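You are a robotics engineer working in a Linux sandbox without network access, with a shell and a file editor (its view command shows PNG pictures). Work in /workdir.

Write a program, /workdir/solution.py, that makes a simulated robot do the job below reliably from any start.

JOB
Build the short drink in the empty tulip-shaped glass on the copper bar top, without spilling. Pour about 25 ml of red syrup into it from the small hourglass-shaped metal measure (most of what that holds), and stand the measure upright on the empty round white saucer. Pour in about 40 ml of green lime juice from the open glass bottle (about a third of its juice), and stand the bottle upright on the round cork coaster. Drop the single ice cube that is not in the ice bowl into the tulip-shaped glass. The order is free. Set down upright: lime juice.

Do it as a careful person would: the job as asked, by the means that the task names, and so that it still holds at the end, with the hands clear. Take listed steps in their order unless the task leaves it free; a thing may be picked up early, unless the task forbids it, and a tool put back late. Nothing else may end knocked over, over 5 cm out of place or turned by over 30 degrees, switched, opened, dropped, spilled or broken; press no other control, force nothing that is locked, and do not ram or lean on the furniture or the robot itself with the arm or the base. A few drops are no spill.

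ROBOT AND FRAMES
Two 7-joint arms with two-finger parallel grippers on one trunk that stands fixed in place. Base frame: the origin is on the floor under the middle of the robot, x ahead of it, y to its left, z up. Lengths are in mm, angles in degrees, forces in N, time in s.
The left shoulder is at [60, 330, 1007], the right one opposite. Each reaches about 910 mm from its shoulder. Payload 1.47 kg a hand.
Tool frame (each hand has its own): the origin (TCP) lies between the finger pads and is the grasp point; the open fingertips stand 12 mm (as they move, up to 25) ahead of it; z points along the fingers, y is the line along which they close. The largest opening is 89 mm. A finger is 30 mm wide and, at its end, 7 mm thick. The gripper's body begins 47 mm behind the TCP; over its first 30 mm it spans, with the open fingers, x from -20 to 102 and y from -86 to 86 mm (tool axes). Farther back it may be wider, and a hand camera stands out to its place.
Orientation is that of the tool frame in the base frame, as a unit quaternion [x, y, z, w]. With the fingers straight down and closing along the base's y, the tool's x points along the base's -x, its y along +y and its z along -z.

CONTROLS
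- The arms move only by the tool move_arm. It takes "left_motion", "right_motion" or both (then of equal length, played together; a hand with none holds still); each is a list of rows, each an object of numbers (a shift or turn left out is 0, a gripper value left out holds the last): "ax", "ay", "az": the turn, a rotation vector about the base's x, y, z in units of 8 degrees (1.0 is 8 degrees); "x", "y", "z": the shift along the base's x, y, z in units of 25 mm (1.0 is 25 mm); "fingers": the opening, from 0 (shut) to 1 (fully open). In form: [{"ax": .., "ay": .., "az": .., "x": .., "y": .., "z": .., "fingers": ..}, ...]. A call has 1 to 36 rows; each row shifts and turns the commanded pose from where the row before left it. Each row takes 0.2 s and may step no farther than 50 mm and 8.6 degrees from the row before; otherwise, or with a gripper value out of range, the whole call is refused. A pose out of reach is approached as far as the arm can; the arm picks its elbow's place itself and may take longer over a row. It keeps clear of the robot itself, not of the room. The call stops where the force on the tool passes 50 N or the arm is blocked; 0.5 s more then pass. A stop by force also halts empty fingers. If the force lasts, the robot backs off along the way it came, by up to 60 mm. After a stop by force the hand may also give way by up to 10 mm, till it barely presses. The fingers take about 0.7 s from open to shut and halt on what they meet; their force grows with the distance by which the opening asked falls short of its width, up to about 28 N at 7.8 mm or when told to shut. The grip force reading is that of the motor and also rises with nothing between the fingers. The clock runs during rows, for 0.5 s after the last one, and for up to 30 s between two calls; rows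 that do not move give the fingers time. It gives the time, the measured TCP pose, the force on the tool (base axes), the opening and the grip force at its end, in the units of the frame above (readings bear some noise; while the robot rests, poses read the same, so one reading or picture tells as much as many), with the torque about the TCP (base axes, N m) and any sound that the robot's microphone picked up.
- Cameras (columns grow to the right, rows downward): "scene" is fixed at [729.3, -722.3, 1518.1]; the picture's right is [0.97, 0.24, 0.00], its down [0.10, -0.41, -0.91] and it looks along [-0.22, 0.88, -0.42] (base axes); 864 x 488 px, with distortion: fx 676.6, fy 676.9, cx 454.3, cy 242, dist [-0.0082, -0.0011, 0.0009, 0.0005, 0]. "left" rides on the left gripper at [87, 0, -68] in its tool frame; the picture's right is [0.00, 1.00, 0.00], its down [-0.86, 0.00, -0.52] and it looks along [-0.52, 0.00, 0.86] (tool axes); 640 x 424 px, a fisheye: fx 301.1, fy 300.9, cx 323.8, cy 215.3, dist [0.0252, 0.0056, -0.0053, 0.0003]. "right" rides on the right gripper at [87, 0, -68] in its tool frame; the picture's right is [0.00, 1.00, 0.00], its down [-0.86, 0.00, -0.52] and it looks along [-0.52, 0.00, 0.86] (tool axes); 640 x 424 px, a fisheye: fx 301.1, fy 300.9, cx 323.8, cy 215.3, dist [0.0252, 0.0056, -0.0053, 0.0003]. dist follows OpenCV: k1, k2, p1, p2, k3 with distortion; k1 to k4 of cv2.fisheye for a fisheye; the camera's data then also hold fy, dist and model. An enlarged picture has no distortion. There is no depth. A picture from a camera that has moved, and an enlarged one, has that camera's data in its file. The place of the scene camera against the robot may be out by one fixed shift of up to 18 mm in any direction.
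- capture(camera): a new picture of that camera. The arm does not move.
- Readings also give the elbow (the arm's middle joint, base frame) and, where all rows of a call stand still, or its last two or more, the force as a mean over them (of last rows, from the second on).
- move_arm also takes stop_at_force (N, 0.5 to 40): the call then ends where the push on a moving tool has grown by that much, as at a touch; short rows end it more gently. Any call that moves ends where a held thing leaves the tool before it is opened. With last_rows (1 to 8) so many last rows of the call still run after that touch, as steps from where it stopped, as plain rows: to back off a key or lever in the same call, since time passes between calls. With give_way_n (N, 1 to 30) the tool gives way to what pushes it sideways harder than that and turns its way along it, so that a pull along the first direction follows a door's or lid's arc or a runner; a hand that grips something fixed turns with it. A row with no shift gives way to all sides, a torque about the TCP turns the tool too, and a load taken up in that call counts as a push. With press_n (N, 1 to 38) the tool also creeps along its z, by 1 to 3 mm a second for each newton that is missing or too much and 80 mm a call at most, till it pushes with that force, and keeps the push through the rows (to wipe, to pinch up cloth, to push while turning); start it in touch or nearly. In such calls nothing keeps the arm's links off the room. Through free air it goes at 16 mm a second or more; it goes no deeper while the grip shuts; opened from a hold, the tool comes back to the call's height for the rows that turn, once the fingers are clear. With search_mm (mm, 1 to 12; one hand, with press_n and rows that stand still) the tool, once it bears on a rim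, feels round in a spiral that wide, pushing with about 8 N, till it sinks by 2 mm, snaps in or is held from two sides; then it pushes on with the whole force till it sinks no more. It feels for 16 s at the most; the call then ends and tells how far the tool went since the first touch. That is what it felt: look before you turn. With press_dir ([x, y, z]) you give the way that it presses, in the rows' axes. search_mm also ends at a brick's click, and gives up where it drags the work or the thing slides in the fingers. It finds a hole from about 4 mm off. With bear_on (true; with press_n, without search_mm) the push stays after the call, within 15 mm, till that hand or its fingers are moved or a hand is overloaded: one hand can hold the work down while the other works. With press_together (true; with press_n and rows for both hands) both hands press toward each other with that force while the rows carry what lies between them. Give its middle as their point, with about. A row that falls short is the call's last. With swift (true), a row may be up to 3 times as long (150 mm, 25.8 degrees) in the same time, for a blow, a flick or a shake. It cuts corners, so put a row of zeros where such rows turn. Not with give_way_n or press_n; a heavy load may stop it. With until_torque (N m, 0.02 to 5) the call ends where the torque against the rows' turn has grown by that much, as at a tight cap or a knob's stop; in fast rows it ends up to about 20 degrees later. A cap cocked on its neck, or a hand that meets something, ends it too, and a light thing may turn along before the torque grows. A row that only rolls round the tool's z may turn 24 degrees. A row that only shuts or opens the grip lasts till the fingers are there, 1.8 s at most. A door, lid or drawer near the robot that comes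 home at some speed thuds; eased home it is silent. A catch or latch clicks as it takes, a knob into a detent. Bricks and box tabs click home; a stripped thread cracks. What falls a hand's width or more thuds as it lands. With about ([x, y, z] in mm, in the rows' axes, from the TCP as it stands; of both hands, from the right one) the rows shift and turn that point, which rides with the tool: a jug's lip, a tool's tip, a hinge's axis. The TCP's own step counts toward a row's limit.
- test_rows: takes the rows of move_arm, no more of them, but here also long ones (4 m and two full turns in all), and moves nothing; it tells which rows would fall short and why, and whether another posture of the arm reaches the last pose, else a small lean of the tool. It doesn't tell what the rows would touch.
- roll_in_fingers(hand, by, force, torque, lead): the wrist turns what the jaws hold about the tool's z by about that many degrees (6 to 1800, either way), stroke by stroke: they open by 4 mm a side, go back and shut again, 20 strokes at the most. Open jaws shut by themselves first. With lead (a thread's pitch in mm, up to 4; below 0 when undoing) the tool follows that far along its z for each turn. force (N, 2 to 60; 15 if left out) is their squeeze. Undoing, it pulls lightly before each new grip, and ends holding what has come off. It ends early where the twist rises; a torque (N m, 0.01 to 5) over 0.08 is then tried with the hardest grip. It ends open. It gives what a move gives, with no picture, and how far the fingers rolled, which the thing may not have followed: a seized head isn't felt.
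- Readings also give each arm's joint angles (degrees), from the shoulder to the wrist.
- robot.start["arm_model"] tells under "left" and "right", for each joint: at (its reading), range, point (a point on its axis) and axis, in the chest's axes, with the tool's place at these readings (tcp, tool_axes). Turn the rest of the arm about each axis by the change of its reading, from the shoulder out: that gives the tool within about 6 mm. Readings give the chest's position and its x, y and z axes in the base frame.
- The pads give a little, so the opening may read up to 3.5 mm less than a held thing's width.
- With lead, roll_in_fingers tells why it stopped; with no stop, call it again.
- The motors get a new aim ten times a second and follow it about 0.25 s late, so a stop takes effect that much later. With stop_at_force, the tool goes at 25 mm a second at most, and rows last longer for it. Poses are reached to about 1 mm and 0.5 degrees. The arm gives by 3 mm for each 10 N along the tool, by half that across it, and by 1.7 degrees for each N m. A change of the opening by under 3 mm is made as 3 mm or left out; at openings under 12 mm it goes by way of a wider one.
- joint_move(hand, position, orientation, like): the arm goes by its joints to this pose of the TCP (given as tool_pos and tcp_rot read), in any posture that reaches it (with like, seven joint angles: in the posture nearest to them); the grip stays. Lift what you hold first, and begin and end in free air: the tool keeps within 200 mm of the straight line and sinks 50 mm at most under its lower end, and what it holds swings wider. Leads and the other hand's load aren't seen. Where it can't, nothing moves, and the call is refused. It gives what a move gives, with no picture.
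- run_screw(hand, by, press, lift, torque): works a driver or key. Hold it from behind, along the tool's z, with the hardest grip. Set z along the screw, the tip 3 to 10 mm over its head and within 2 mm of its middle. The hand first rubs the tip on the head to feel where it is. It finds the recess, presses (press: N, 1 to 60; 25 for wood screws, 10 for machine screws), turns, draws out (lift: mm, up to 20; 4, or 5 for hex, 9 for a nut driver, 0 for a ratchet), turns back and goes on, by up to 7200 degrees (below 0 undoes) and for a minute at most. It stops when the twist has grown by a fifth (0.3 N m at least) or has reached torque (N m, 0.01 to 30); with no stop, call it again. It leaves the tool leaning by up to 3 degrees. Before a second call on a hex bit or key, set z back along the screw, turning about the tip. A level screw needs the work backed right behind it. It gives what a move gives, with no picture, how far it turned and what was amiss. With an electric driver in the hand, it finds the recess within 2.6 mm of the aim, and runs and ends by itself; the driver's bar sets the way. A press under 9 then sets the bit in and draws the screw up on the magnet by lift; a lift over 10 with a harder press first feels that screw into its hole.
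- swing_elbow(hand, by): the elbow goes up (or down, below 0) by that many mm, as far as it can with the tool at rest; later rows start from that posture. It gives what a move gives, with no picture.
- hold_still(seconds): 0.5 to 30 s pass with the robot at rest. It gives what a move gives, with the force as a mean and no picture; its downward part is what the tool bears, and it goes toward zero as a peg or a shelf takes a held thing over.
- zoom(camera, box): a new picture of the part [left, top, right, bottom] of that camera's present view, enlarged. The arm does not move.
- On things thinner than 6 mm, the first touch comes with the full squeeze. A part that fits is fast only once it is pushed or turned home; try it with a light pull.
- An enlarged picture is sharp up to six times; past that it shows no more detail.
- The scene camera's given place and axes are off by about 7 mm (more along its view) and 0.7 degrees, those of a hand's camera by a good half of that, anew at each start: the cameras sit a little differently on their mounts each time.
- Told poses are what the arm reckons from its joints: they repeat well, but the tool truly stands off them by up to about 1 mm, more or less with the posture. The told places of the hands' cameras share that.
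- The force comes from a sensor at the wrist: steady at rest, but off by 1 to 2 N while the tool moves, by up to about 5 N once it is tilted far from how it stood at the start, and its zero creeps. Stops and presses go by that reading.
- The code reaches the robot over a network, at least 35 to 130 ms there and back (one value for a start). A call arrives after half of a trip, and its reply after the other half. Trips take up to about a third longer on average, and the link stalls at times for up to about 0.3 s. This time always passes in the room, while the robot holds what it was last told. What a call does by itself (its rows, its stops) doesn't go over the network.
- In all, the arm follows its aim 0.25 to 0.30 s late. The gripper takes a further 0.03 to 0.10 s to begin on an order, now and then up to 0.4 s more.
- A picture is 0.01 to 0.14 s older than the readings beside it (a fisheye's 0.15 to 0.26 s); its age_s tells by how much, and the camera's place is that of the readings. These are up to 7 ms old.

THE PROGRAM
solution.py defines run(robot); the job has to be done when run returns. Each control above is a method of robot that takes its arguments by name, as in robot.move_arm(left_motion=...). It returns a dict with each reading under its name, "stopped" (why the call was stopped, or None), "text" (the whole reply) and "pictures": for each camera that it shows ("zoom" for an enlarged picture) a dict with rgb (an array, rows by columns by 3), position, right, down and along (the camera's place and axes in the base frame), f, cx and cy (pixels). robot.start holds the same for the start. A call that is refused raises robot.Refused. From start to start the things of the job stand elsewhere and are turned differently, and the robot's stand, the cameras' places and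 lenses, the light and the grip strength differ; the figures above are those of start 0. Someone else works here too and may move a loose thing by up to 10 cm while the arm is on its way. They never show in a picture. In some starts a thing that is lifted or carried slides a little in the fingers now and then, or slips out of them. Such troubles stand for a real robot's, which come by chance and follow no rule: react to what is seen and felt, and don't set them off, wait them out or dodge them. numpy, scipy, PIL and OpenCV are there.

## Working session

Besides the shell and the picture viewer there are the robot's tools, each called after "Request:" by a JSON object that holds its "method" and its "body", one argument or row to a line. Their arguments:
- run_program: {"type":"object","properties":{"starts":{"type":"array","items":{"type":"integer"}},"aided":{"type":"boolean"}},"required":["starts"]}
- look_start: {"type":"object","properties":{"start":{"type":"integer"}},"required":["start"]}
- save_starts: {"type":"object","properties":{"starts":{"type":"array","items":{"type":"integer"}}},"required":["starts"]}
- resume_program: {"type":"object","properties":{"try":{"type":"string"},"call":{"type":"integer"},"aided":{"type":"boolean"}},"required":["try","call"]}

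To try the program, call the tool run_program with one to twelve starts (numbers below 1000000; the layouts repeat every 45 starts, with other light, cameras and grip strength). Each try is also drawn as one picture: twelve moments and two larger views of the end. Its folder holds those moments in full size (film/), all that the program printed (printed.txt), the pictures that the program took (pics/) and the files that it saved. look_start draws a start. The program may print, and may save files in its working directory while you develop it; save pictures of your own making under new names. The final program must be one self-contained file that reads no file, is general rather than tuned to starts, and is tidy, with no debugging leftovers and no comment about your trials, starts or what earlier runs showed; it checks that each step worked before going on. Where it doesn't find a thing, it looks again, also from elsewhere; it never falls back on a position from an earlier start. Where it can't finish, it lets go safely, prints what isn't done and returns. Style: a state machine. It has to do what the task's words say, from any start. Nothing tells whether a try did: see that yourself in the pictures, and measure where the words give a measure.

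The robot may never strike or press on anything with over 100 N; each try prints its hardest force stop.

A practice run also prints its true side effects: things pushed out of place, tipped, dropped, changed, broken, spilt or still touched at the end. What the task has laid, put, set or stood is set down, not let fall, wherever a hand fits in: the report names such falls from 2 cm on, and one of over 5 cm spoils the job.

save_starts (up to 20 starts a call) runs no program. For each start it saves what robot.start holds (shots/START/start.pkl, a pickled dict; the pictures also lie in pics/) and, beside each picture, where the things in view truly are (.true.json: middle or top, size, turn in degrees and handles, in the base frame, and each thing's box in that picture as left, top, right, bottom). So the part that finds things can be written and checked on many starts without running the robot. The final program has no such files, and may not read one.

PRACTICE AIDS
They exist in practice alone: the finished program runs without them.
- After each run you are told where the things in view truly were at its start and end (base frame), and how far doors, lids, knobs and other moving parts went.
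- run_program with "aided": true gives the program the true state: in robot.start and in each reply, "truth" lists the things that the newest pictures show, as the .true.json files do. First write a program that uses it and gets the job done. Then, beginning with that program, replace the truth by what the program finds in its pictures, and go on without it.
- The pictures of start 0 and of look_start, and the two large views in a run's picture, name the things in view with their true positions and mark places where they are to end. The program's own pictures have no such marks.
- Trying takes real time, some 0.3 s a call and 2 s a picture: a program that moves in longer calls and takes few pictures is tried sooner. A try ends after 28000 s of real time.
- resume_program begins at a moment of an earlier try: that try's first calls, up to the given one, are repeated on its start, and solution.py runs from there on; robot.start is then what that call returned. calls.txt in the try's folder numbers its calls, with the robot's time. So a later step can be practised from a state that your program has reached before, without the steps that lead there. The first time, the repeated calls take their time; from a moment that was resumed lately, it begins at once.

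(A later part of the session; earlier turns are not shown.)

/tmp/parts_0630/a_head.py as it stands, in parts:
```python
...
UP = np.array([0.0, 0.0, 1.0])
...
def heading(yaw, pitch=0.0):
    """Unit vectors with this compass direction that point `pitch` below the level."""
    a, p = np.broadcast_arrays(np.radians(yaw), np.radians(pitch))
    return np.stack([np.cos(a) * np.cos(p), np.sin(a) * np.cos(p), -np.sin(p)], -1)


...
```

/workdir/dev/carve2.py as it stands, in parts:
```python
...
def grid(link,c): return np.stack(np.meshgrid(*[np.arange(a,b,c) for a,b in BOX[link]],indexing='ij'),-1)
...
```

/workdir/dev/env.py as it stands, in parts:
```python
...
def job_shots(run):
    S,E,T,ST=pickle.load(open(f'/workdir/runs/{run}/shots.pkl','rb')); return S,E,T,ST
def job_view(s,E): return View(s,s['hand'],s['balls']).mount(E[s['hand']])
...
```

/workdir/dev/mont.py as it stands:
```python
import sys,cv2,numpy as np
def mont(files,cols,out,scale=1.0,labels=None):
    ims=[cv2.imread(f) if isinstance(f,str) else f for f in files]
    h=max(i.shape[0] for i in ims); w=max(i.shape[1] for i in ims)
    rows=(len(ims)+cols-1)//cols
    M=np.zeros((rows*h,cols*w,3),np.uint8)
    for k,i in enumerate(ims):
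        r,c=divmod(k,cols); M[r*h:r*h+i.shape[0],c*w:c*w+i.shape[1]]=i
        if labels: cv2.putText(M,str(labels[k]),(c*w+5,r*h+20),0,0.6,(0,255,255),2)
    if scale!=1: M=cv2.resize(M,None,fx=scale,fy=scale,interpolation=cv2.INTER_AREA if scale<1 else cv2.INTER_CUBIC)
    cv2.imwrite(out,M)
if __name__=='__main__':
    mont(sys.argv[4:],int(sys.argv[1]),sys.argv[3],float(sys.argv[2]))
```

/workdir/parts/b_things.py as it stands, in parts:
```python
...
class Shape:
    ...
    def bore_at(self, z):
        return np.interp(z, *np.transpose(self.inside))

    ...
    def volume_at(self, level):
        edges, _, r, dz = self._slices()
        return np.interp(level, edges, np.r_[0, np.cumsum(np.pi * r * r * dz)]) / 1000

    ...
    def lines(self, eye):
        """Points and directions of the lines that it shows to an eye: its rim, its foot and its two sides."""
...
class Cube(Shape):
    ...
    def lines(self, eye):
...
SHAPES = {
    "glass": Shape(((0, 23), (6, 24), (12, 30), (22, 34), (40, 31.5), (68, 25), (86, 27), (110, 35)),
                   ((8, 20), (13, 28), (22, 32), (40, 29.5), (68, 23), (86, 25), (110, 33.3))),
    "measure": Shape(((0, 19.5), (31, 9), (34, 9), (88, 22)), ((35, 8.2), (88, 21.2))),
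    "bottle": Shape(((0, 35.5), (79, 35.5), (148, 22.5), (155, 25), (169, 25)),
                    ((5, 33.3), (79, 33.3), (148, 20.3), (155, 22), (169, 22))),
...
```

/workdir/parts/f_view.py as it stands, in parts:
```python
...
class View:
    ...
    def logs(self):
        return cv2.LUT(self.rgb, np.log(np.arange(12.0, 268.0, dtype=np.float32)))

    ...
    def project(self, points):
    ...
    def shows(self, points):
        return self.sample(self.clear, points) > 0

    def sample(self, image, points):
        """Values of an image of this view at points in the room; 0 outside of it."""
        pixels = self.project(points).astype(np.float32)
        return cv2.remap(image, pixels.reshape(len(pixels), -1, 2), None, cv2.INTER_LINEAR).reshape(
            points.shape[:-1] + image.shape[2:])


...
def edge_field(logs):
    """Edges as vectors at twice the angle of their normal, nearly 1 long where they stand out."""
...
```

Request:
{"method": "run_program", "body": {
  "starts": [19,21,14,22,20,24],
  "aided": true
}}

```text
start 19: the program ran to its end; ended at 629 s after 382 calls; force stops 0; side effects: none; picture: runs/043_start19/film.png
truly, at the start (base frame, mm): spirit measure middle [579.0, 361.0, 984.0], turned -156.0 degrees; tulip glass middle [393.0, 20.0, 995.0], turned 34.0 degrees; saucer middle [869.0, 358.0, 950.0], turned -108.0 degrees; lime juice bottle middle [439.0, 234.0, 1025.0], turned 51.0 degrees; coaster middle [708.0, 162.0, 943.0], turned 52.0 degrees; ice cube middle [577.0, 129.0, 952.0], turned -1.0 degrees; mint sprig middle [438.0, 440.0, 1106.0], turned 64.0 degrees; nozzle cap middle [525.0, -238.0, 1113.0], turned 90.0 degrees; bottle cap middle [406.0, 566.0, 1106.0], turned 100.0 degrees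; nozzle cap middle [489.0, 536.0, 1113.0], turned 90.0 degrees; long mocktail middle [438.0, 440.0, 1018.0], turned 90.0 degrees; shaker tin middle [515.0, -370.0, 1027.0], turned 90.0 degrees; shaker top middle [450.0, -485.0, 1004.0], turned 90.0 degrees; hibiscus syrup bottle middle [525.0, -238.0, 1021.0], turned 90.0 degrees; cocktail strainer middle [418.0, -221.0, 947.0], turned 90.0 degrees; tea syrup bottle middle [489.0, 536.0, 1021.0], turned 90.0 degrees
truly, at the end (base frame, mm): spirit measure middle [864.0, 357.0, 990.0], turned 134.0 degrees; tulip glass middle [393.0, 20.0, 995.0], turned 34.0 degrees; saucer middle [869.0, 358.0, 950.0], turned -108.0 degrees; lime juice bottle middle [710.0, 165.0, 1030.0], turned 28.0 degrees; coaster middle [707.0, 161.0, 943.0], turned 52.0 degrees; nozzle cap middle [489.0, 536.0, 1113.0], turned 90.0 degrees; bottle cap middle [406.0, 566.0, 1106.0], turned 100.0 degrees; tin lid middle [627.0, 535.0, 1085.0], turned 59.0 degrees; tea carafe middle [460.0, -610.0, 1065.0], turned 90.0 degrees; steel straw middle [414.0, -760.0, 1044.0], turned -144.0 degrees; mint sprig middle [438.0, 440.0, 1106.0], turned 64.0 degrees; tea syrup bottle middle [489.0, 536.0, 1021.0], turned 90.0 degrees; glass bottle middle [406.0, 566.0, 1025.0], turned 100.0 degrees; highball glass middle [630.0, -585.0, 1018.0], turned 90.0 degrees; shaker top middle [450.0, -485.0, 1004.0], turned 90.0 degrees; lime middle [495.0, 691.0, 968.0], turned 93.0 degrees
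Setback in state BRING: the left arm did not get through: stopped in row 8 (left hand): the held thing left the tool; the commanded pose is now the measured one.

start 21: the program ran to its end; ended at 444 s after 259 calls; force stops 0; side effects: none; picture: runs/043_start21/film.png
truly, at the start (base frame, mm): spirit measure middle [781.0, 357.0, 984.0], turned 59.0 degrees; tulip glass middle [556.0, 251.0, 995.0], turned 58.0 degrees; saucer middle [767.0, 502.0, 950.0], turned -167.0 degrees; lime juice bottle middle [567.0, 509.0, 1025.0], turned 56.0 degrees; coaster middle [889.0, 218.0, 943.0], turned -42.0 degrees; ice cube middle [436.0, 126.0, 952.0], turned -128.0 degrees; nozzle cap middle [525.0, -88.0, 1113.0], turned 90.0 degrees; mint sprig middle [438.0, 590.0, 1106.0], turned 64.0 degrees; juice cup middle [472.0, 18.0, 975.0], turned 90.0 degrees; hibiscus syrup bottle middle [525.0, -88.0, 1021.0], turned 90.0 degrees; cocktail strainer middle [418.0, -71.0, 947.0], turned 90.0 degrees; bottle cap middle [406.0, 716.0, 1106.0], turned 100.0 degrees; long mocktail middle [438.0, 590.0, 1018.0], turned 90.0 degrees; nozzle cap middle [489.0, 686.0, 1113.0], turned 90.0 degrees; shaker tin middle [515.0, -220.0, 1027.0], turned 90.0 degrees; tin lid middle [666.0, 44.0, 1085.0], turned 118.0 degrees
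truly, at the end (base frame, mm): spirit measure middle [764.0, 499.0, 990.0], turned 61.0 degrees; tulip glass middle [556.0, 251.0, 995.0], turned 58.0 degrees; saucer middle [767.0, 502.0, 950.0], turned -167.0 degrees; lime juice bottle middle [886.0, 219.0, 1030.0], turned 1.0 degrees; coaster middle [889.0, 218.0, 943.0], turned -42.0 degrees; ice cube middle [555.0, 251.0, 973.0], turned -107.0 degrees; nozzle cap middle [489.0, 686.0, 1113.0], turned 90.0 degrees; mint sprig middle [438.0, 590.0, 1106.0], turned 64.0 degrees; bottle cap middle [406.0, 716.0, 1106.0], turned 100.0 degrees; tin lid middle [627.0, 685.0, 1085.0], turned 59.0 degrees; steel straw middle [440.0, -588.0, 1043.0], turned -38.0 degrees; steel straw middle [415.0, -610.0, 1044.0], turned -144.0 degrees; steel straw middle [435.0, -580.0, 1043.0], turned 108.0 degrees; tea syrup bottle middle [489.0, 686.0, 1021.0], turned 90.0 degrees; ice cube middle [450.0, -746.0, 1007.0], turned 144.0 degrees; glass bottle middle [406.0, 716.0, 1025.0], turned 100.0 degrees

start 14: the program ran to its end; ended at 450 s after 265 calls; force stops 0; side effects: none; picture: runs/043_start14/film.png
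truly, at the start (base frame, mm): spirit measure middle [646.0, -30.0, 984.0], turned -64.0 degrees; tulip glass middle [524.0, 82.0, 995.0], turned -35.0 degrees; saucer middle [812.0, 188.0, 950.0], turned -7.0 degrees; lime juice bottle middle [423.0, 232.0, 1025.0], turned -121.0 degrees; coaster middle [847.0, 28.0, 943.0], turned -95.0 degrees; ice cube middle [382.0, -120.0, 952.0], turned -73.0 degrees; nozzle cap middle [525.0, -288.0, 1113.0], turned 90.0 degrees; hibiscus syrup bottle middle [525.0, -288.0, 1021.0], turned 90.0 degrees; shaker tin middle [515.0, -420.0, 1027.0], turned 90.0 degrees; cocktail strainer middle [418.0, -271.0, 947.0], turned 90.0 degrees; shaker top middle [450.0, -535.0, 1004.0], turned 90.0 degrees; juice cup middle [472.0, -182.0, 975.0], turned 90.0 degrees; tin lid middle [666.0, -156.0, 1085.0], turned 118.0 degrees; cardamom jar middle [665.0, -375.0, 1000.0], turned 90.0 degrees; mint sprig middle [438.0, 390.0, 1106.0], turned 64.0 degrees; tea tin middle [666.0, -156.0, 1015.0], turned 118.0 degrees
truly, at the end (base frame, mm): spirit measure middle [810.0, 188.0, 990.0], turned 10.0 degrees; tulip glass middle [524.0, 82.0, 995.0], turned -35.0 degrees; saucer middle [812.0, 188.0, 950.0], turned -6.0 degrees; lime juice bottle middle [848.0, 26.0, 1030.0], turned 174.0 degrees; coaster middle [847.0, 28.0, 943.0], turned -95.0 degrees; ice cube middle [526.0, 79.0, 973.0], turned -73.0 degrees; bottle cap middle [406.0, 516.0, 1106.0], turned 100.0 degrees; nozzle cap middle [489.0, 486.0, 1113.0], turned 90.0 degrees; tea carafe middle [460.0, -660.0, 1065.0], turned 90.0 degrees; tin lid middle [627.0, 485.0, 1085.0], turned 59.0 degrees; steel straw middle [435.0, -780.0, 1043.0], turned 108.0 degrees; steel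 straw middle [440.0, -788.0, 1043.0], turned -38.0 degrees; steel straw middle [414.0, -810.0, 1044.0], turned -144.0 degrees; mint sprig middle [438.0, 390.0, 1106.0], turned 64.0 degrees; shaker top middle [450.0, -535.0, 1004.0], turned 90.0 degrees; highball glass middle [630.0, -635.0, 1018.0], turned 90.0 degrees

start 22: the program ran to its end; ended at 437 s after 262 calls; force stops 0; side effects: none; picture: runs/043_start22/film.png
truly, at the start (base frame, mm): spirit measure middle [690.0, 424.0, 984.0], turned -123.0 degrees; tulip glass middle [578.0, 117.0, 995.0], turned -152.0 degrees; saucer middle [867.0, 416.0, 950.0], turned -115.0 degrees; lime juice bottle middle [440.0, 348.0, 1025.0], turned 57.0 degrees; coaster middle [803.0, 86.0, 943.0], turned 170.0 degrees; ice cube middle [395.0, 155.0, 952.0], turned -118.0 degrees; nozzle cap middle [525.0, -188.0, 1113.0], turned 90.0 degrees; juice cup middle [472.0, -82.0, 975.0], turned 90.0 degrees; hibiscus syrup bottle middle [525.0, -188.0, 1021.0], turned 90.0 degrees; cocktail strainer middle [418.0, -171.0, 947.0], turned 90.0 degrees; tin lid middle [666.0, -56.0, 1085.0], turned 118.0 degrees; mint sprig middle [438.0, 490.0, 1106.0], turned 64.0 degrees; tea tin middle [666.0, -56.0, 1015.0], turned 118.0 degrees; shaker tin middle [515.0, -320.0, 1027.0], turned 90.0 degrees
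truly, at the end (base frame, mm): spirit measure middle [867.0, 416.0, 990.0], turned -136.0 degrees; tulip glass middle [578.0, 117.0, 995.0], turned -152.0 degrees; saucer middle [867.0, 416.0, 950.0], turned -115.0 degrees; lime juice bottle middle [802.0, 90.0, 1030.0], turned -58.0 degrees; coaster middle [803.0, 86.0, 943.0], turned 170.0 degrees; ice cube middle [581.0, 115.0, 972.0], turned -84.0 degrees; nozzle cap middle [489.0, 586.0, 1113.0], turned 90.0 degrees; bottle cap middle [406.0, 616.0, 1106.0], turned 100.0 degrees; tin lid middle [627.0, 585.0, 1085.0], turned 59.0 degrees; mint sprig middle [438.0, 490.0, 1106.0], turned 64.0 degrees; steel straw middle [440.0, -688.0, 1043.0], turned -38.0 degrees; steel straw middle [435.0, -680.0, 1043.0], turned 108.0 degrees; steel straw middle [415.0, -710.0, 1044.0], turned -144.0 degrees; tea carafe middle [460.0, -560.0, 1065.0], turned 90.0 degrees; tea syrup bottle middle [489.0, 586.0, 1021.0], turned 90.0 degrees; glass bottle middle [406.0, 616.0, 1025.0], turned 100.0 degrees

start 20: the program ran to its end; ended at 499 s after 293 calls; force stops 0; side effects: none; picture: runs/043_start20/film.png
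truly, at the start (base frame, mm): spirit measure middle [726.0, 145.0, 984.0], turned -126.0 degrees; tulip glass middle [409.0, -10.0, 995.0], turned 42.0 degrees; saucer middle [898.0, 310.0, 950.0], turned -152.0 degrees; lime juice bottle middle [635.0, 145.0, 1025.0], turned 5.0 degrees; coaster middle [796.0, 44.0, 943.0], turned 78.0 degrees; ice cube middle [397.0, -116.0, 952.0], turned 101.0 degrees; nozzle cap middle [525.0, -288.0, 1113.0], turned 90.0 degrees; mint sprig middle [438.0, 390.0, 1106.0], turned 64.0 degrees; juice cup middle [472.0, -182.0, 975.0], turned 90.0 degrees; hibiscus syrup bottle middle [525.0, -288.0, 1021.0], turned 90.0 degrees; cocktail strainer middle [418.0, -271.0, 947.0], turned 90.0 degrees; long mocktail middle [438.0, 390.0, 1018.0], turned 90.0 degrees; tin lid middle [666.0, -156.0, 1085.0], turned 118.0 degrees; bottle cap middle [406.0, 516.0, 1106.0], turned 100.0 degrees; nozzle cap middle [489.0, 486.0, 1113.0], turned 90.0 degrees; tea tin middle [666.0, -156.0, 1015.0], turned 118.0 degrees
truly, at the end (base frame, mm): spirit measure middle [893.0, 309.0, 990.0], turned -106.0 degrees; tulip glass middle [409.0, -10.0, 995.0], turned 42.0 degrees; saucer middle [898.0, 310.0, 950.0], turned -152.0 degrees; lime juice bottle middle [795.0, 45.0, 1030.0], turned 52.0 degrees; coaster middle [796.0, 44.0, 943.0], turned 78.0 degrees; bottle cap middle [406.0, 516.0, 1106.0], turned 100.0 degrees; nozzle cap middle [489.0, 486.0, 1113.0], turned 90.0 degrees; tea carafe middle [460.0, -660.0, 1065.0], turned 90.0 degrees; steel straw middle [435.0, -780.0, 1043.0], turned 108.0 degrees; tin lid middle [627.0, 485.0, 1085.0], turned 59.0 degrees; steel straw middle [440.0, -788.0, 1043.0], turned -38.0 degrees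; steel straw middle [415.0, -810.0, 1044.0], turned -144.0 degrees; mint sprig middle [438.0, 390.0, 1106.0], turned 64.0 degrees; shaker top middle [450.0, -535.0, 1004.0], turned 90.0 degrees; highball glass middle [630.0, -635.0, 1018.0], turned 90.0 degrees; tea syrup bottle middle [489.0, 486.0, 1021.0], turned 90.0 degrees

start 24: the program ran to its end; ended at 446 s after 266 calls; force stops 0; side effects: none; picture: runs/043_start24/film.png
truly, at the start (base frame, mm): spirit measure middle [502.0, 153.0, 984.0], turned 79.0 degrees; tulip glass middle [543.0, 43.0, 995.0], turned -10.0 degrees; saucer middle [879.0, 215.0, 950.0], turned 80.0 degrees; lime juice bottle middle [409.0, 181.0, 1025.0], turned -65.0 degrees; coaster middle [687.0, 148.0, 943.0], turned -137.0 degrees; ice cube middle [455.0, -73.0, 952.0], turned -112.0 degrees; mint sprig middle [438.0, 390.0, 1106.0], turned 64.0 degrees; nozzle cap middle [525.0, -288.0, 1113.0], turned 90.0 degrees; juice cup middle [472.0, -182.0, 975.0], turned 90.0 degrees; long mocktail middle [438.0, 390.0, 1018.0], turned 90.0 degrees; tin lid middle [666.0, -156.0, 1085.0], turned 118.0 degrees; bottle cap middle [406.0, 516.0, 1106.0], turned 100.0 degrees; nozzle cap middle [489.0, 486.0, 1113.0], turned 90.0 degrees; hibiscus syrup bottle middle [525.0, -288.0, 1021.0], turned 90.0 degrees; tea tin middle [666.0, -156.0, 1015.0], turned 118.0 degrees; cocktail strainer middle [418.0, -271.0, 947.0], turned 90.0 degrees
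truly, at the end (base frame, mm): spirit measure middle [879.0, 215.0, 990.0], turned -179.0 degrees; tulip glass middle [543.0, 43.0, 995.0], turned -10.0 degrees; saucer middle [879.0, 215.0, 950.0], turned 80.0 degrees; lime juice bottle middle [686.0, 149.0, 1030.0], turned -139.0 degrees; coaster middle [687.0, 148.0, 943.0], turned -137.0 degrees; bottle cap middle [406.0, 516.0, 1106.0], turned 100.0 degrees; nozzle cap middle [489.0, 486.0, 1113.0], turned 90.0 degrees; tea carafe middle [460.0, -660.0, 1065.0], turned 90.0 degrees; tin lid middle [627.0, 485.0, 1085.0], turned 59.0 degrees; steel straw middle [440.0, -788.0, 1043.0], turned -38.0 degrees; steel straw middle [415.0, -810.0, 1044.0], turned -144.0 degrees; mint sprig middle [438.0, 390.0, 1106.0], turned 64.0 degrees; shaker top middle [450.0, -535.0, 1004.0], turned 90.0 degrees; highball glass middle [630.0, -635.0, 1018.0], turned 90.0 degrees; tea syrup bottle middle [489.0, 486.0, 1021.0], turned 90.0 degrees; glass bottle middle [406.0, 516.0, 1025.0], turned 100.0 degrees
```

```bash
cd /workdir; for s in 19 21 20; do echo == $s; grep -vE " find |confirm" runs/043_start$s/log.txt | cut -c1-200 | cut -d' ' -f2- | sed 's/^ *//' ; done
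```

```text
== 19
3 #0 t0.0 SURVEY
255 #99 t111.6 PLAN
304 #99 t111.6    plan mLP>S w27 p32 c4.9 | bLP>S w71 p14 c6.5 | cR>S w26 p50 c3.4
304 #99 t111.6 TAKE
337 #108 t155.1    in hand shut tilt 0 middle off [-0.1 -0.1  0.6] w 28.1 F 27
346 #111 t158.8    in hand bring tilt 0 middle off [-0.3  0.2  1. ] w 28.1 F 28
346 #111 t158.8 BRING measure left width 28.1
426 #117 t184.0    in hand pour tilt 2 middle off [-2.  -1.2  1. ] w 26.5 F 24
426 #117 t184.0 POUR measure left width 26.5
457 #123 t195.6    watch right away 580 elev 35 from -113 hidden 0.00
461 #125 t195.6    held measure match 0.29 swing 0.3 foot [-2.5  0.   1.3] | true tilt 2 middle [-1.4 -1.1  1.1]
496 #131 t206.3    level 0.0 -> 20.4, rise 29.6 ml, due -4.6
512 #139 t216.1    in hand deliver tilt 3 middle off [-1.8 -0.9 -0. ] w 26.5 F 24
512 #139 t216.1 DELIVER measure left width 26.5
555 #145 t240.9    in hand stand tilt 2 middle off [-1.9 -1.7  0.6] w 26.5 F 24
555 #145 t240.9 STAND measure left width 26.5
573 #150 t249.2    watch right away 845 elev 31 from -108 hidden 0.12
597 #155 t260.8    lowered [0.1 0.2 3. ]
615 #161 t269.9 TAKE
639 #171 t284.2    in hand shut tilt 0 middle off [ 1.4 -1.5  1.4] w 68.4 F 28
647 #174 t287.3    in hand bring tilt 1 middle off [-3.1 -0.9  1.6] w 68.4 F 27
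647 #174 t287.3 BRING bottle left width 68.4
660 #175 t291.4     move_arm ['stopped in row 8 (left hand): the held thing left the tool; the commanded pose is now the measured one']
660 #175 t291.4   TROUBLE the left arm did not get through: stopped in row 8 (left hand): the held thing left the tool; the commanded pose is now the measured one
660 #175 t291.4 RECOVER bottle left width 48.4
686 #181 t303.2    lowered [-0.8  0.5 97.1]
700 #186 t313.0 SURVEY
861 #271 t405.8 PLAN
875 #271 t405.8    plan bLP>S w71 p17 c5.8 | cR>S w26 p45 c3.5
875 #271 t405.8 TAKE
918 #281 t451.4    in hand shut tilt 0 middle off [ 1.  -1.2  0.7] w 69.1 F 28
924 #284 t454.5    in hand bring tilt 0 middle off [ 0.9 -1.4  1.1] w 69.1 F 28
924 #284 t454.5 BRING bottle left width 69.1
944 #289 t467.5    in hand pour tilt 0 middle off [ 0.1 -1.2  1.2] w 69.1 F 28
944 #289 t467.5 POUR bottle left width 69.1
955 #293 t474.4    watch right away 769 elev 40 from -88 hidden 0.00
959 #295 t474.4    held bottle match 0.36 swing -0.1 foot [ 1.2  0.  -0. ] | true tilt 0 middle [ 0.1 -1.2  1.1]
#301 t488.0    level 19.7 -> 19.7, rise 0.0 ml, due 40.0
#305 t496.0    level 19.7 -> 21.1, rise 4.3 ml, due 35.7
#309 t504.0    level 21.1 -> 26.1, rise 15.8 ml, due 19.9
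#313 t512.2    level 26.1 -> 32.1, rise 18.1 ml, due 1.7
#319 t522.8    in hand deliver tilt 1 middle off [ 0.8 -0.6  1.7] w 69.1 F 27
#319 t522.8 DELIVER bottle left width 69.1
#324 t534.5    in hand stand tilt 2 middle off [-4.3 -1.3  2.7] w 68.4 F 26
#324 t534.5 STAND bottle left width 68.4
#328 t541.5    watch right away 664 elev 45 from -100 hidden 0.50
#334 t553.0    lowered [0.2 0.2 6.3]
#341 t564.7 TAKE
#353 t581.8    in hand shut tilt 0 middle off [ 0.5 -0.6  2.1] w 25.9 F 27
#356 t584.7    in hand deliver tilt 1 middle off [ 0.6 -0.2  1.5] w 25.9 F 28
#356 t584.7 DELIVER cube right width 25.9
#361 t594.9    in hand drop tilt 1 middle off [-2.9  0.3  4.4] w 25.9 F 27
#361 t594.9 DROP cube right width 25.9
#366 t603.1    watch left away 716 elev 32 from 111 hidden 0.00
#373 t610.3    top changed 0.60, pale before 0.03 after 0.45
#382 t628.6 END {} set()
== 21
3 #0 t0.0 SURVEY
271 #92 t107.5 PLAN
308 #92 t107.5    plan mLP>S w27 p34 c4.0 | bLP>S w71 p14 c6.4 | cL>S w26 p55 c3.7
308 #92 t107.5 TAKE
346 #101 t151.0    in hand shut tilt 0 middle off [ 0.9 -0.2  0.4] w 28.4 F 22
357 #104 t154.7    in hand bring tilt 0 middle off [ 1.3 -0.3  0.5] w 28.4 F 23
357 #104 t154.7 BRING measure left width 28.4
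414 #109 t173.0    in hand pour tilt 0 middle off [1.4 0.2 0.6] w 28.4 F 22
414 #109 t173.0 POUR measure left width 28.4
435 #114 t180.8    watch right away 678 elev 45 from -87 hidden 0.25
439 #116 t180.8    held measure match 0.53 swing -2.1 foot [-2.3  0.  -3.8] | true tilt 0 middle [ 1.2 -0.3  1.3]
476 #122 t189.9    level 0.0 -> 18.6, rise 24.2 ml, due 0.8
489 #128 t197.8    in hand deliver tilt 0 middle off [ 0.8 -0.5  0.8] w 28.1 F 22
489 #128 t197.8 DELIVER measure left width 28.1
517 #133 t214.9    in hand stand tilt 5 middle off [-0.  -0.7  1.5] w 26.4 F 19
517 #133 t214.9 STAND measure left width 26.4
531 #137 t223.1    watch right away 705 elev 34 from -122 hidden 0.38
556 #142 t235.6    lowered [ 0.8 -0.5  2.3]
578 #149 t247.9 TAKE
604 #160 t263.8    in hand shut tilt 0 middle off [-0.1 -0.8 -2.8] w 70.4 F 22
611 #163 t266.8    in hand bring tilt 0 middle off [-0.5 -0.7 -3.2] w 70.4 F 23
611 #163 t266.8 BRING bottle left width 70.4
638 #168 t279.2    in hand pour tilt 1 middle off [-0.1 -0.5 -2.4] w 70.4 F 23
638 #168 t279.2 POUR bottle left width 70.4
653 #172 t287.7    watch right away 607 elev 41 from -82 hidden 0.00
659 #174 t287.7    held bottle match 0.39 swing 0.3 foot [ 0.8 -0.  -4.2] | true tilt 1 middle [-0.4 -0.4 -2.2]
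714 #180 t301.4    level 19.9 -> 19.9, rise 0.0 ml, due 40.0
758 #184 t309.1    level 19.9 -> 21.8, rise 5.9 ml, due 34.1
803 #188 t317.2    level 21.8 -> 25.3, rise 11.1 ml, due 23.0
848 #192 t325.4    level 25.3 -> 31.7, rise 19.4 ml, due 3.5
896 #196 t333.9    level 31.7 -> 33.9, rise 6.4 ml, due -2.9
932 #202 t345.4    in hand deliver tilt 1 middle off [-2.8 -0.9 -2.3] w 69.6 F 21
932 #202 t345.4 DELIVER bottle left width 69.6
953 #207 t356.9    in hand stand tilt 1 middle off [-2.8 -0.4 -2.2] w 69.6 F 21
953 #207 t356.9 STAND bottle left width 69.6
965 #211 t364.4    watch right away 624 elev 43 from -129 hidden 0.50
987 #216 t376.2    lowered [0.1 0.5 2.1]
#223 t388.3 TAKE
#228 t396.2    step left to [ 140.5   36.4 -141.6  132.6 -130.4  -53.7  127.8] got [ 134.3   40.2 -139.1  133.7 -125.5  -57.3  123.1] off 28
#235 t406.0    in hand shut tilt 0 middle off [ 1.2 -0.7  0.8] w 26.0 F 22
#238 t408.8    in hand deliver tilt 0 middle off [ 0.4 -0.4  0.7] w 26.0 F 22
#238 t408.8 DELIVER cube left width 26.0
#243 t418.6    in hand drop tilt 0 middle off [-0.9 -0.7  4.2] w 26.0 F 23
#243 t418.6 DROP cube left width 26.0
#247 t425.9    watch right away 792 elev 32 from -114 hidden 0.00
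#254 t433.2    top changed 0.60, pale before 0.00 after 0.41
#259 t443.7 END {} set()
== 20
2 #0 t0.0 SURVEY
262 #97 t109.3 PLAN
307 #97 t109.3    plan bL>[555 -25] w50 p74 c1.7 | mLP>S w27 p32 c5.4 | bLP>S w71 p17 c5.4 | cR>S w26 p50 c4.1
307 #97 t109.3 TAKE
339 #106 t152.6    in hand shut tilt 0 middle off [0.2 0.2 0.3] w 49.2 F 28
345 #109 t155.6    in hand deliver tilt 1 middle off [ 0.5 -0.2  1.2] w 49.2 F 28
345 #109 t155.6 DELIVER bottle left width 49.2
359 #114 t163.8    in hand stand tilt 0 middle off [0.4 0.1 0.5] w 49.2 F 28
359 #114 t163.8 STAND bottle left width 49.2
366 #115 t169.8    lowered [0.1 0.6 0.7]
383 #121 t180.3 TAKE
412 #134 t199.6    in hand shut tilt 0 middle off [0.5 0.  1.5] w 28.8 F 27
425 #137 t203.3    in hand bring tilt 1 middle off [0.1 0.1 1.3] w 28.8 F 27
425 #137 t203.3 BRING measure left width 28.8
481 #142 t220.7    in hand pour tilt 2 middle off [-2.2 -0.   1.9] w 26.9 F 27
481 #142 t220.7 POUR measure left width 26.9
512 #148 t230.7    watch right away 763 elev 26 from -108 hidden 0.00
517 #150 t230.7    held measure match 0.34 swing -1.3 foot [-3.8 -0.  -0.2] | true tilt 2 middle [-2.2 -0.   1.9]
559 #156 t240.0    level 0.0 -> 21.0, rise 31.4 ml, due -6.4
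584 #163 t248.9    in hand deliver tilt 2 middle off [-1.8 -0.2  2.2] w 26.9 F 28
584 #163 t248.9 DELIVER measure left width 26.9
641 #169 t273.2    in hand stand tilt 6 middle off [-1.9 -0.3  1.8] w 26.5 F 25
641 #169 t273.2 STAND measure left width 26.5
668 #174 t283.6    watch right away 784 elev 33 from -115 hidden 0.38
702 #181 t298.6    lowered [0.2 0.2 4.5]
731 #192 t316.1 TAKE
756 #201 t330.8    in hand shut tilt 0 middle off [ 1.2 -0.1  0.4] w 70.4 F 28
761 #204 t333.9    in hand bring tilt 0 middle off [ 0.7 -0.4  1. ] w 70.4 F 27
761 #204 t333.9 BRING bottle left width 70.4
779 #209 t345.6    in hand pour tilt 0 middle off [-1.2 -0.1  0.2] w 69.9 F 26
779 #209 t345.6 POUR bottle left width 69.9
790 #213 t353.0    watch right away 714 elev 42 from -103 hidden 0.00
793 #215 t353.0    held bottle match 0.42 swing 8.9 foot [6.7 0.  6.3] | true tilt 0 middle [-1.4 -0.2  0.3]
826 #221 t366.7    level 19.7 -> 19.7, rise 0.0 ml, due 40.0
866 #225 t374.6    level 19.7 -> 21.2, rise 4.6 ml, due 35.4
910 #229 t382.7    level 21.2 -> 25.1, rise 12.4 ml, due 23.0
955 #233 t391.0    level 25.1 -> 32.2, rise 21.5 ml, due 1.5
994 #238 t401.4    in hand deliver tilt 0 middle off [-2.3  0.1  0.5] w 69.2 F 24
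994 #238 t401.4 DELIVER bottle left width 69.2
#242 t413.0    in hand stand tilt 0 middle off [-2.1  0.2  0.8] w 69.2 F 24
#242 t413.0 STAND bottle left width 69.2
#245 t418.8    watch right away 585 elev 53 from -140 hidden 0.38
#249 t428.5    lowered [0.5 0.4 1.9]
#256 t441.5 TAKE
#267 t457.9    in hand shut tilt 0 middle off [ 0.7 -0.3  2. ] w 26.0 F 27
#270 t460.9    in hand deliver tilt 0 middle off [ 1.1 -0.3  1.9] w 26.0 F 28
#270 t460.9 DELIVER cube right width 26.0
#275 t470.0    in hand drop tilt 0 middle off [ 1.2 -0.6  1. ] w 26.0 F 27
#275 t470.0 DROP cube right width 26.0
#279 t477.4    watch left away 632 elev 42 from 87 hidden 0.00
#286 t484.7    top changed 0.97, pale before 0.05 after 0.46
#293 t498.9 END {} set()
```

```bash
cd /workdir; export OMP_NUM_THREADS=1 OPENBLAS_NUM_THREADS=1; for s in 14 22 24; do echo == $s; grep -E "plan |level|drift|step|lowered|held|watch|TROUBLE|top|leant|heard|no aim|in hand (pour|stand)" runs/043_start$s/log.txt | cut -c1-200 | sed 's/^ *[0-9]* //; s/ t[0-9.]* *\b/ /' ; done; grep -h confirm runs/043*/log.txt | awk '{print $5,$7}' | sort | awk '{a[$1]=a[$1]" "$2} END{for(k in a) print k,a[k]}'
cat > /tmp/ih.py <<'E'
exec(open('/workdir/dev/env.py').read())
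ims=[];labs=[]
for a in sys.argv[1:]:
    run,calls=a.split(':'); S,E,T,ST=job_shots(run); calls=list(map(int,calls.split(',')))
    for s in S:
        if s['call'] in calls:
            v=job_view(s,E); im=s['rgb'][...,::-1].copy(); name,hand,pl=s['hold']; p,R=s['poses'][hand]
            foot=p+R@pl['foot']; P=foot+SHAPES[name].lines(v.position-foot)[0]
            for q,ok in zip(v.project(P),v.shows(P[None])[0]): cv2.circle(im,(int(q[0]*8),int(q[1]*8)),8,(0,255,0) if ok else (0,0,255),-1,cv2.LINE_AA,3)
            ims.append(im); labs.append(f'{run} {s["call"]}')
mont(ims,3,'view/a.png',labels=labs)
E
python3 /tmp/ih.py 043_start20:134,142,169,201,209,242 043_start19:171,174,324
```

```text
== 14
#98 plan mLP>S w27 p40 c5.5 | bLP>S w71 p21 c6.8 | cL>S w26 p59 c3.7
#115 in hand pour tilt 0 middle off [ 0.3 -0.4 -2.6] w 28.9 F 26
#121 watch right away 726 elev 34 from -108 hidden 0.00
#123 held measure match 0.19 swing -2.3 foot [-2.5 -0.  -2.4] | true tilt 0 middle [-0.3 -0.2 -1.9]
#129 level 0.0 -> 20.5, rise 29.9 ml, due -4.9
#140 in hand stand tilt 1 middle off [-0.2 -0.6 -1.8] w 28.3 F 26
#145 watch right away 762 elev 38 from -104 hidden 0.12
#150 lowered [ 0.4 -0.1 -0.9]
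#174 in hand pour tilt 0 middle off [ 0.4 -0.7  1.9] w 69.7 F 26
#178 watch right away 649 elev 38 from -102 hidden 0.00
#180 held bottle match 0.34 swing 0.8 foot [ 1.6 -0.   1.2] | true tilt 0 middle [ 0.4 -0.7  1.9]
#186 level 20.3 -> 20.3, rise 0.0 ml, due 40.0
#190 level 20.3 -> 20.3, rise 0.0 ml, due 40.0
#194 level 20.3 -> 25.9, rise 17.7 ml, due 22.3
#198 level 25.9 -> 31.4, rise 16.7 ml, due 5.6
#202 level 31.4 -> 34.7, rise 9.6 ml, due -4.0
#212 in hand stand tilt 0 middle off [-0.1 -0.6  1.6] w 68.9 F 24
#216 watch right away 594 elev 45 from -134 hidden 0.38
#221 lowered [-0.3 -0.5  0.5]
#251 watch right away 835 elev 28 from -103 hidden 0.00
#258 top changed 0.98, pale before 0.00 after 0.01
== 22
#95 plan mLP>S w27 p36 c4.4 | bLP>S w71 p14 c8.9 | cL>S w26 p49 c3.6
#115 in hand pour tilt 1 middle off [-1.1 -0.4 -0.6] w 27.6 F 21
#118 watch right away 536 elev 48 from -82 hidden 0.31
#120 held measure match 0.57 swing -3.8 foot [-4.6  0.  -0.4] | true tilt 1 middle [-1.1 -0.3 -0.7]
#126 level 0.0 -> 18.6, rise 24.2 ml, due 0.8
#135 in hand stand tilt 1 middle off [-0.5 -0.8 -0. ] w 27.6 F 20
#139 watch right away 843 elev 29 from -114 hidden 0.25
#145 lowered [ 0.2 -0.2  0.8]
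#173 in hand pour tilt 0 middle off [-1.4 -0.6 -1. ] w 69.1 F 19
#176 watch right away 755 elev 37 from -100 hidden 0.00
#178 held bottle match 0.44 swing -0.1 foot [-1.3  0.   0.7] | true tilt 0 middle [-1.6 -1.4 -1.3]
#184 level 20.2 -> 20.2, rise 0.0 ml, due 40.0
#188 level 20.2 -> 20.2, rise 0.0 ml, due 40.0
#192 level 20.2 -> 26.7, rise 20.5 ml, due 19.5
#196 level 26.7 -> 31.4, rise 14.2 ml, due 5.3
#200 level 31.4 -> 33.6, rise 6.4 ml, due -1.1
#210 in hand stand tilt 0 middle off [-2.4 -1.2 -3.7] w 68.5 F 18
#213 watch right away 567 elev 48 from -168 hidden 0.50
#217 lowered [-0.5  0.5  1.7]
#247 watch right away 675 elev 38 from -106 hidden 0.00
#254 top changed 0.60, pale before 0.00 after 0.47
== 24
#94 plan mLP>S w27 p37 c5.6 | bLP>S w71 p17 c6.0 | cR>S w26 p48 c3.5
#111 in hand pour tilt 0 middle off [ 0.3 -0.2  0.6] w 27.7 F 28
#117 watch right away 592 elev 41 from -95 hidden 0.00
#119 held measure match 0.35 swing -1.3 foot [-0.8 -0.  -0.2] | true tilt 0 middle [-0.5  0.1  1.1]
#125 level 0.0 -> 19.8, rise 27.8 ml, due -2.8
#135 in hand stand tilt 0 middle off [0.3 0.2 1.1] w 27.7 F 26
#140 watch right away 669 elev 40 from -108 hidden 0.12
#146 lowered [-0.1 -0.4  0.8]
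#170 in hand pour tilt 1 middle off [-2.   0.  -1.6] w 68.4 F 26
#175 watch right away 729 elev 33 from -108 hidden 0.00
#177 held bottle match 0.24 swing 0.4 foot [-0.6  0.  -2.1] | true tilt 1 middle [-2.   0.1 -1.6]
#183 level 20.6 -> 20.6, rise 0.0 ml, due 40.0
#187 level 20.6 -> 20.6, rise 0.0 ml, due 40.0
#191 level 20.6 -> 26.8, rise 19.5 ml, due 20.5
#195 level 26.8 -> 31.6, rise 14.5 ml, due 6.0
#199 level 31.6 -> 34.4, rise 8.2 ml, due -2.2
#211 in hand stand tilt 0 middle off [-2.2  0.  -1.7] w 68.4 F 26
#215 watch right away 706 elev 41 from -99 hidden 0.38
#220 lowered [-0.4 -0.1  1.5]
#252 watch left away 627 elev 40 from 97 hidden 0.00
#259 top changed 0.52, pale before 0.01 after 0.47
cube  0.59 0.60 0.60 0.60 0.60 0.68
coaster  0.43 0.45 0.47 0.49 0.51 0.59
saucer  0.51 0.51 0.52 0.53 0.55 0.55
measure  0.31 0.35 0.35 0.36 0.38 0.38 0.40 0.40 0.41 0.42 0.43 0.45
glass  0.24 0.29 0.30 0.31 0.31 0.31 0.33 0.33 0.34 0.34 0.35 0.35 0.36 0.36 0.37 0.37 0.39 0.39
bottle  0.31 0.32 0.34 0.34 0.35 0.36 0.36 0.37 0.38 0.39 0.39 0.39 0.41 0.43 0.46
```

View /workdir/view/a.png

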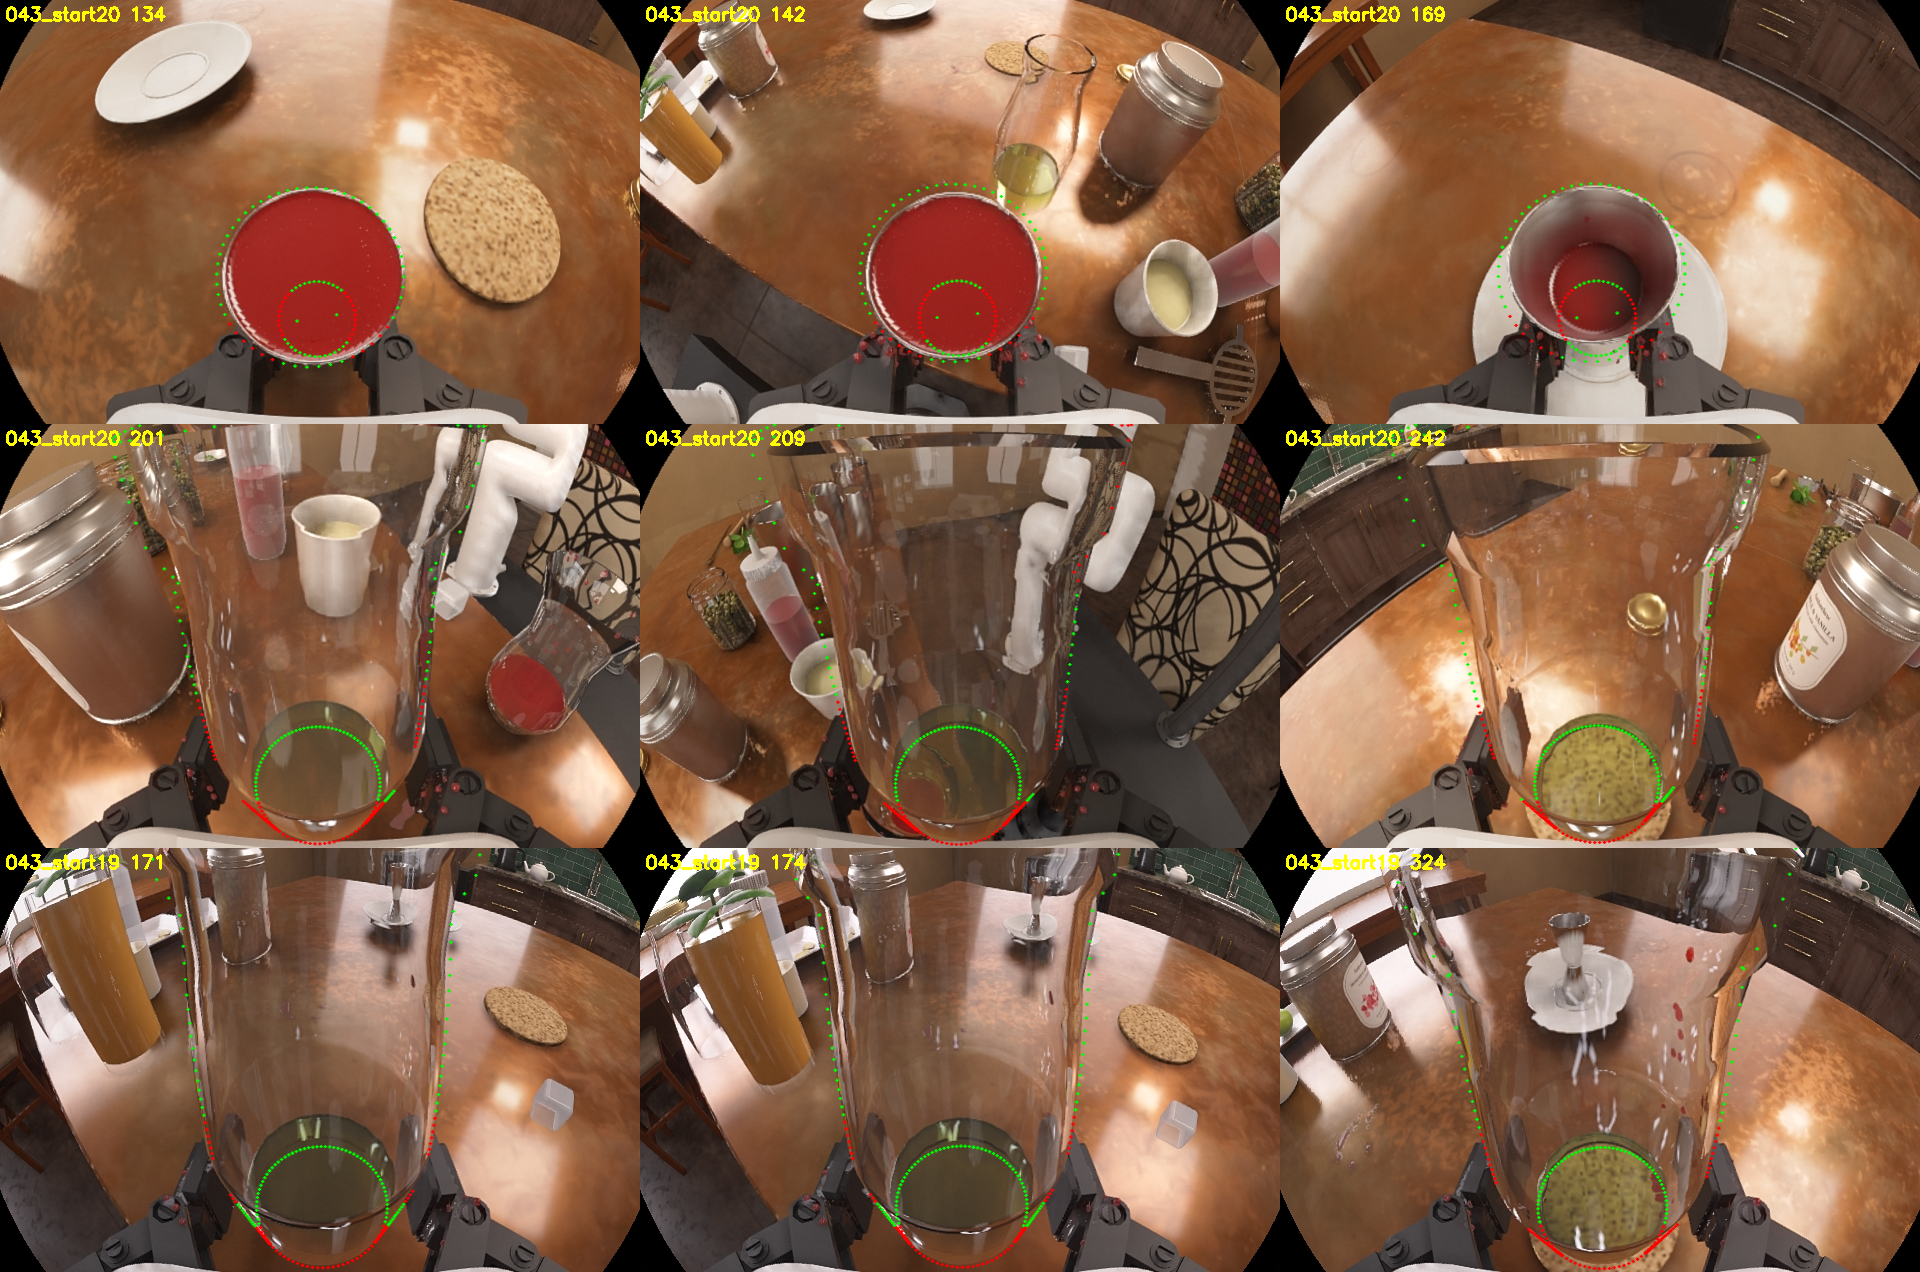

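```bash
cd /workdir; export OMP_NUM_THREADS=1 OPENBLAS_NUM_THREADS=1
cat > /tmp/mv.py <<'E'
exec(open('/workdir/dev/env.py').read())
M=SHAPES['measure']
def ring_fit(v,E,make,spans):
    axes=[np.arange(a,b+1e-6,s) for a,b,s in spans]; grid=np.stack(np.meshgrid(*axes,indexing='ij'),-1).reshape(-1,len(spans))
    ang=np.arange(0,360,5.); c,r=make(grid); P=c[:,None]+r[:,None,None]*heading(ang)
    m=len(grid)//2; run=v.project(P[m]+0.1*heading(ang+90))-v.project(P[m]); tw=2*np.arctan2(-run[:,1],run[:,0])
    f=np.concatenate([v.sample(E,P[i:i+20000]) for i in range(0,len(P),20000)]); sc=(f[...,0]*np.cos(tw)+f[...,1]*np.sin(tw)).mean(1); i=np.argmax(sc)
    return grid[i],P[i],sc[i]
ims=[];labs=[]
for run in sys.argv[1:]:
    S,E,T,ST=job_shots(run); own=[s for s in S if s['hold'] and s['hold'][0]=='measure' and s['hand']==s['hold'][1] and s['state'] in ('take','bring','pour')]
    pics=[own[1],own[3],own[4]]; res=[]
    for s in pics:
        v=job_view(s,E); ed=edge_field(v.logs); t=s['truth']['measure']; top=np.array(t['centre'],float)+44*UP
        x,P,sc=ring_fit(v,ed,lambda g:(top+g,np.full(len(g),21.6)),[(-6,6,.5),(-6,6,.5),(-5,5,.5)]); top=top+x
        im=s['rgb'][...,::-1].copy(); lo=(12,45) if s is pics[-1] else (1.5,10)
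        red=v.logs@np.array([1,-1,0],np.float32); 
        y,Q,sc2=ring_fit(v,ed,lambda g:(top+g*[1,1,-1],M.bore_at(88-g[:,2])),[(-2,2,.5),(-2,2,.5),(*lo,.25)])
        c=v.project(top); k=2.2; im=cv2.warpAffine(im,np.array([[k,0,230-k*c[0]],[0,k,230-k*c[1]]]),(460,460),flags=cv2.INTER_CUBIC)
        for R,col in ((P,(0,255,0)),(Q,(255,255,0))):
            for q in (v.project(R[::2])-c)*k+230: cv2.circle(im,(int(q[0]*8),int(q[1]*8)),8,col,-1,cv2.LINE_AA,3)
        ims.append(im); labs.append('%s %d d%.1f %.1fml'%(run[-2:],s['call'],y[2],M.volume_at(88-y[2]))); print(labs[-1],x,y,sc,sc2)
mont([i for j,i in enumerate(ims) if j%3],4,'view/a.png',labels=[i for j,i in enumerate(labs) if j%3])
E
python3 /tmp/mv.py 043_start{19,21,20,14,22,24}
```

```text
19 108 d1.5 36.2ml [-1.  -1.  -0.5] [0.  1.5 1.5] 0.6114424180179098 0.3997102763418471
19 117 d1.5 36.2ml [ 0.5 -0.5 -2.5] [ 1.  -1.   1.5] 0.6263858696687831 0.34962683552160867
19 139 d24.0 13.0ml [ 1.5  0.  -1.5] [-0.5 -0.5 24. ] 0.6227125444733287 0.5150274901597628
21 101 d1.5 36.2ml [-0.5  0.  -1.5] [1.5 0.  1.5] 0.6120576551330112 0.36404166156812184
21 109 d1.5 36.2ml [-1.5 -0.5 -2.5] [ 1.  -0.5  1.5] 0.592124120840766 0.3802600665508702
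21 128 d22.5 14.1ml [ 0.5  0.  -1.5] [-0.5  0.  22.5] 0.6081613816447384 0.4172965377104443
20 134 d1.5 36.2ml [-1.5 -1.  -1.5] [ 1.5 -0.5  1.5] 0.6568547138984316 0.5099300126123566
20 142 d1.5 36.2ml [ 0.  -0.5 -3. ] [ 1.5 -0.5  1.5] 0.6191918756707236 0.4996958693751903
20 163 d24.5 12.6ml [ 1.  -0.5 -2. ] [-1.   0.  24.5] 0.6436882092939011 0.5151549243563031
14 107 d1.5 36.2ml [-1.   0.5 -1. ] [ 0.5 -1.   1.5] 0.631571272870669 0.4853068506948358
14 115 d1.8 35.9ml [-2.5  0.  -1.5] [ 0.5 -1.5  1.8] 0.6284509837427247 0.4531575548286114
14 135 d23.2 13.5ml [-2.5  0.  -1. ] [ 1.5 -1.5 23.2] 0.6467743264292555 0.36841251695579175
22 108 d1.5 36.2ml [ 2.5 -0.5  0.5] [ 1.  -0.5  1.5] 0.6241006653942563 0.4261608360658552
22 115 d1.5 36.2ml [2.  0.5 0.5] [ 1.  -1.   1.5] 0.5856745682165173 0.47318905397220523
22 130 d22.8 13.9ml [ 1.5 -1.   2. ] [ 0.5  0.5 22.8] 0.6211716387830499 0.4274308604567737
24 103 d1.5 36.2ml [0.  2.  0.5] [ 0.  -0.5  1.5] 0.6369879164528789 0.4956014545098435
24 111 d1.5 36.2ml [-1.5  1.  -3. ] [ 0.  -1.5  1.5] 0.6375863360339111 0.4278549568464856
24 130 d21.8 14.7ml [-1.5  1.  -2.5] [ 0.   0.  21.8] 0.6265508341102191 0.40915342434743807
```

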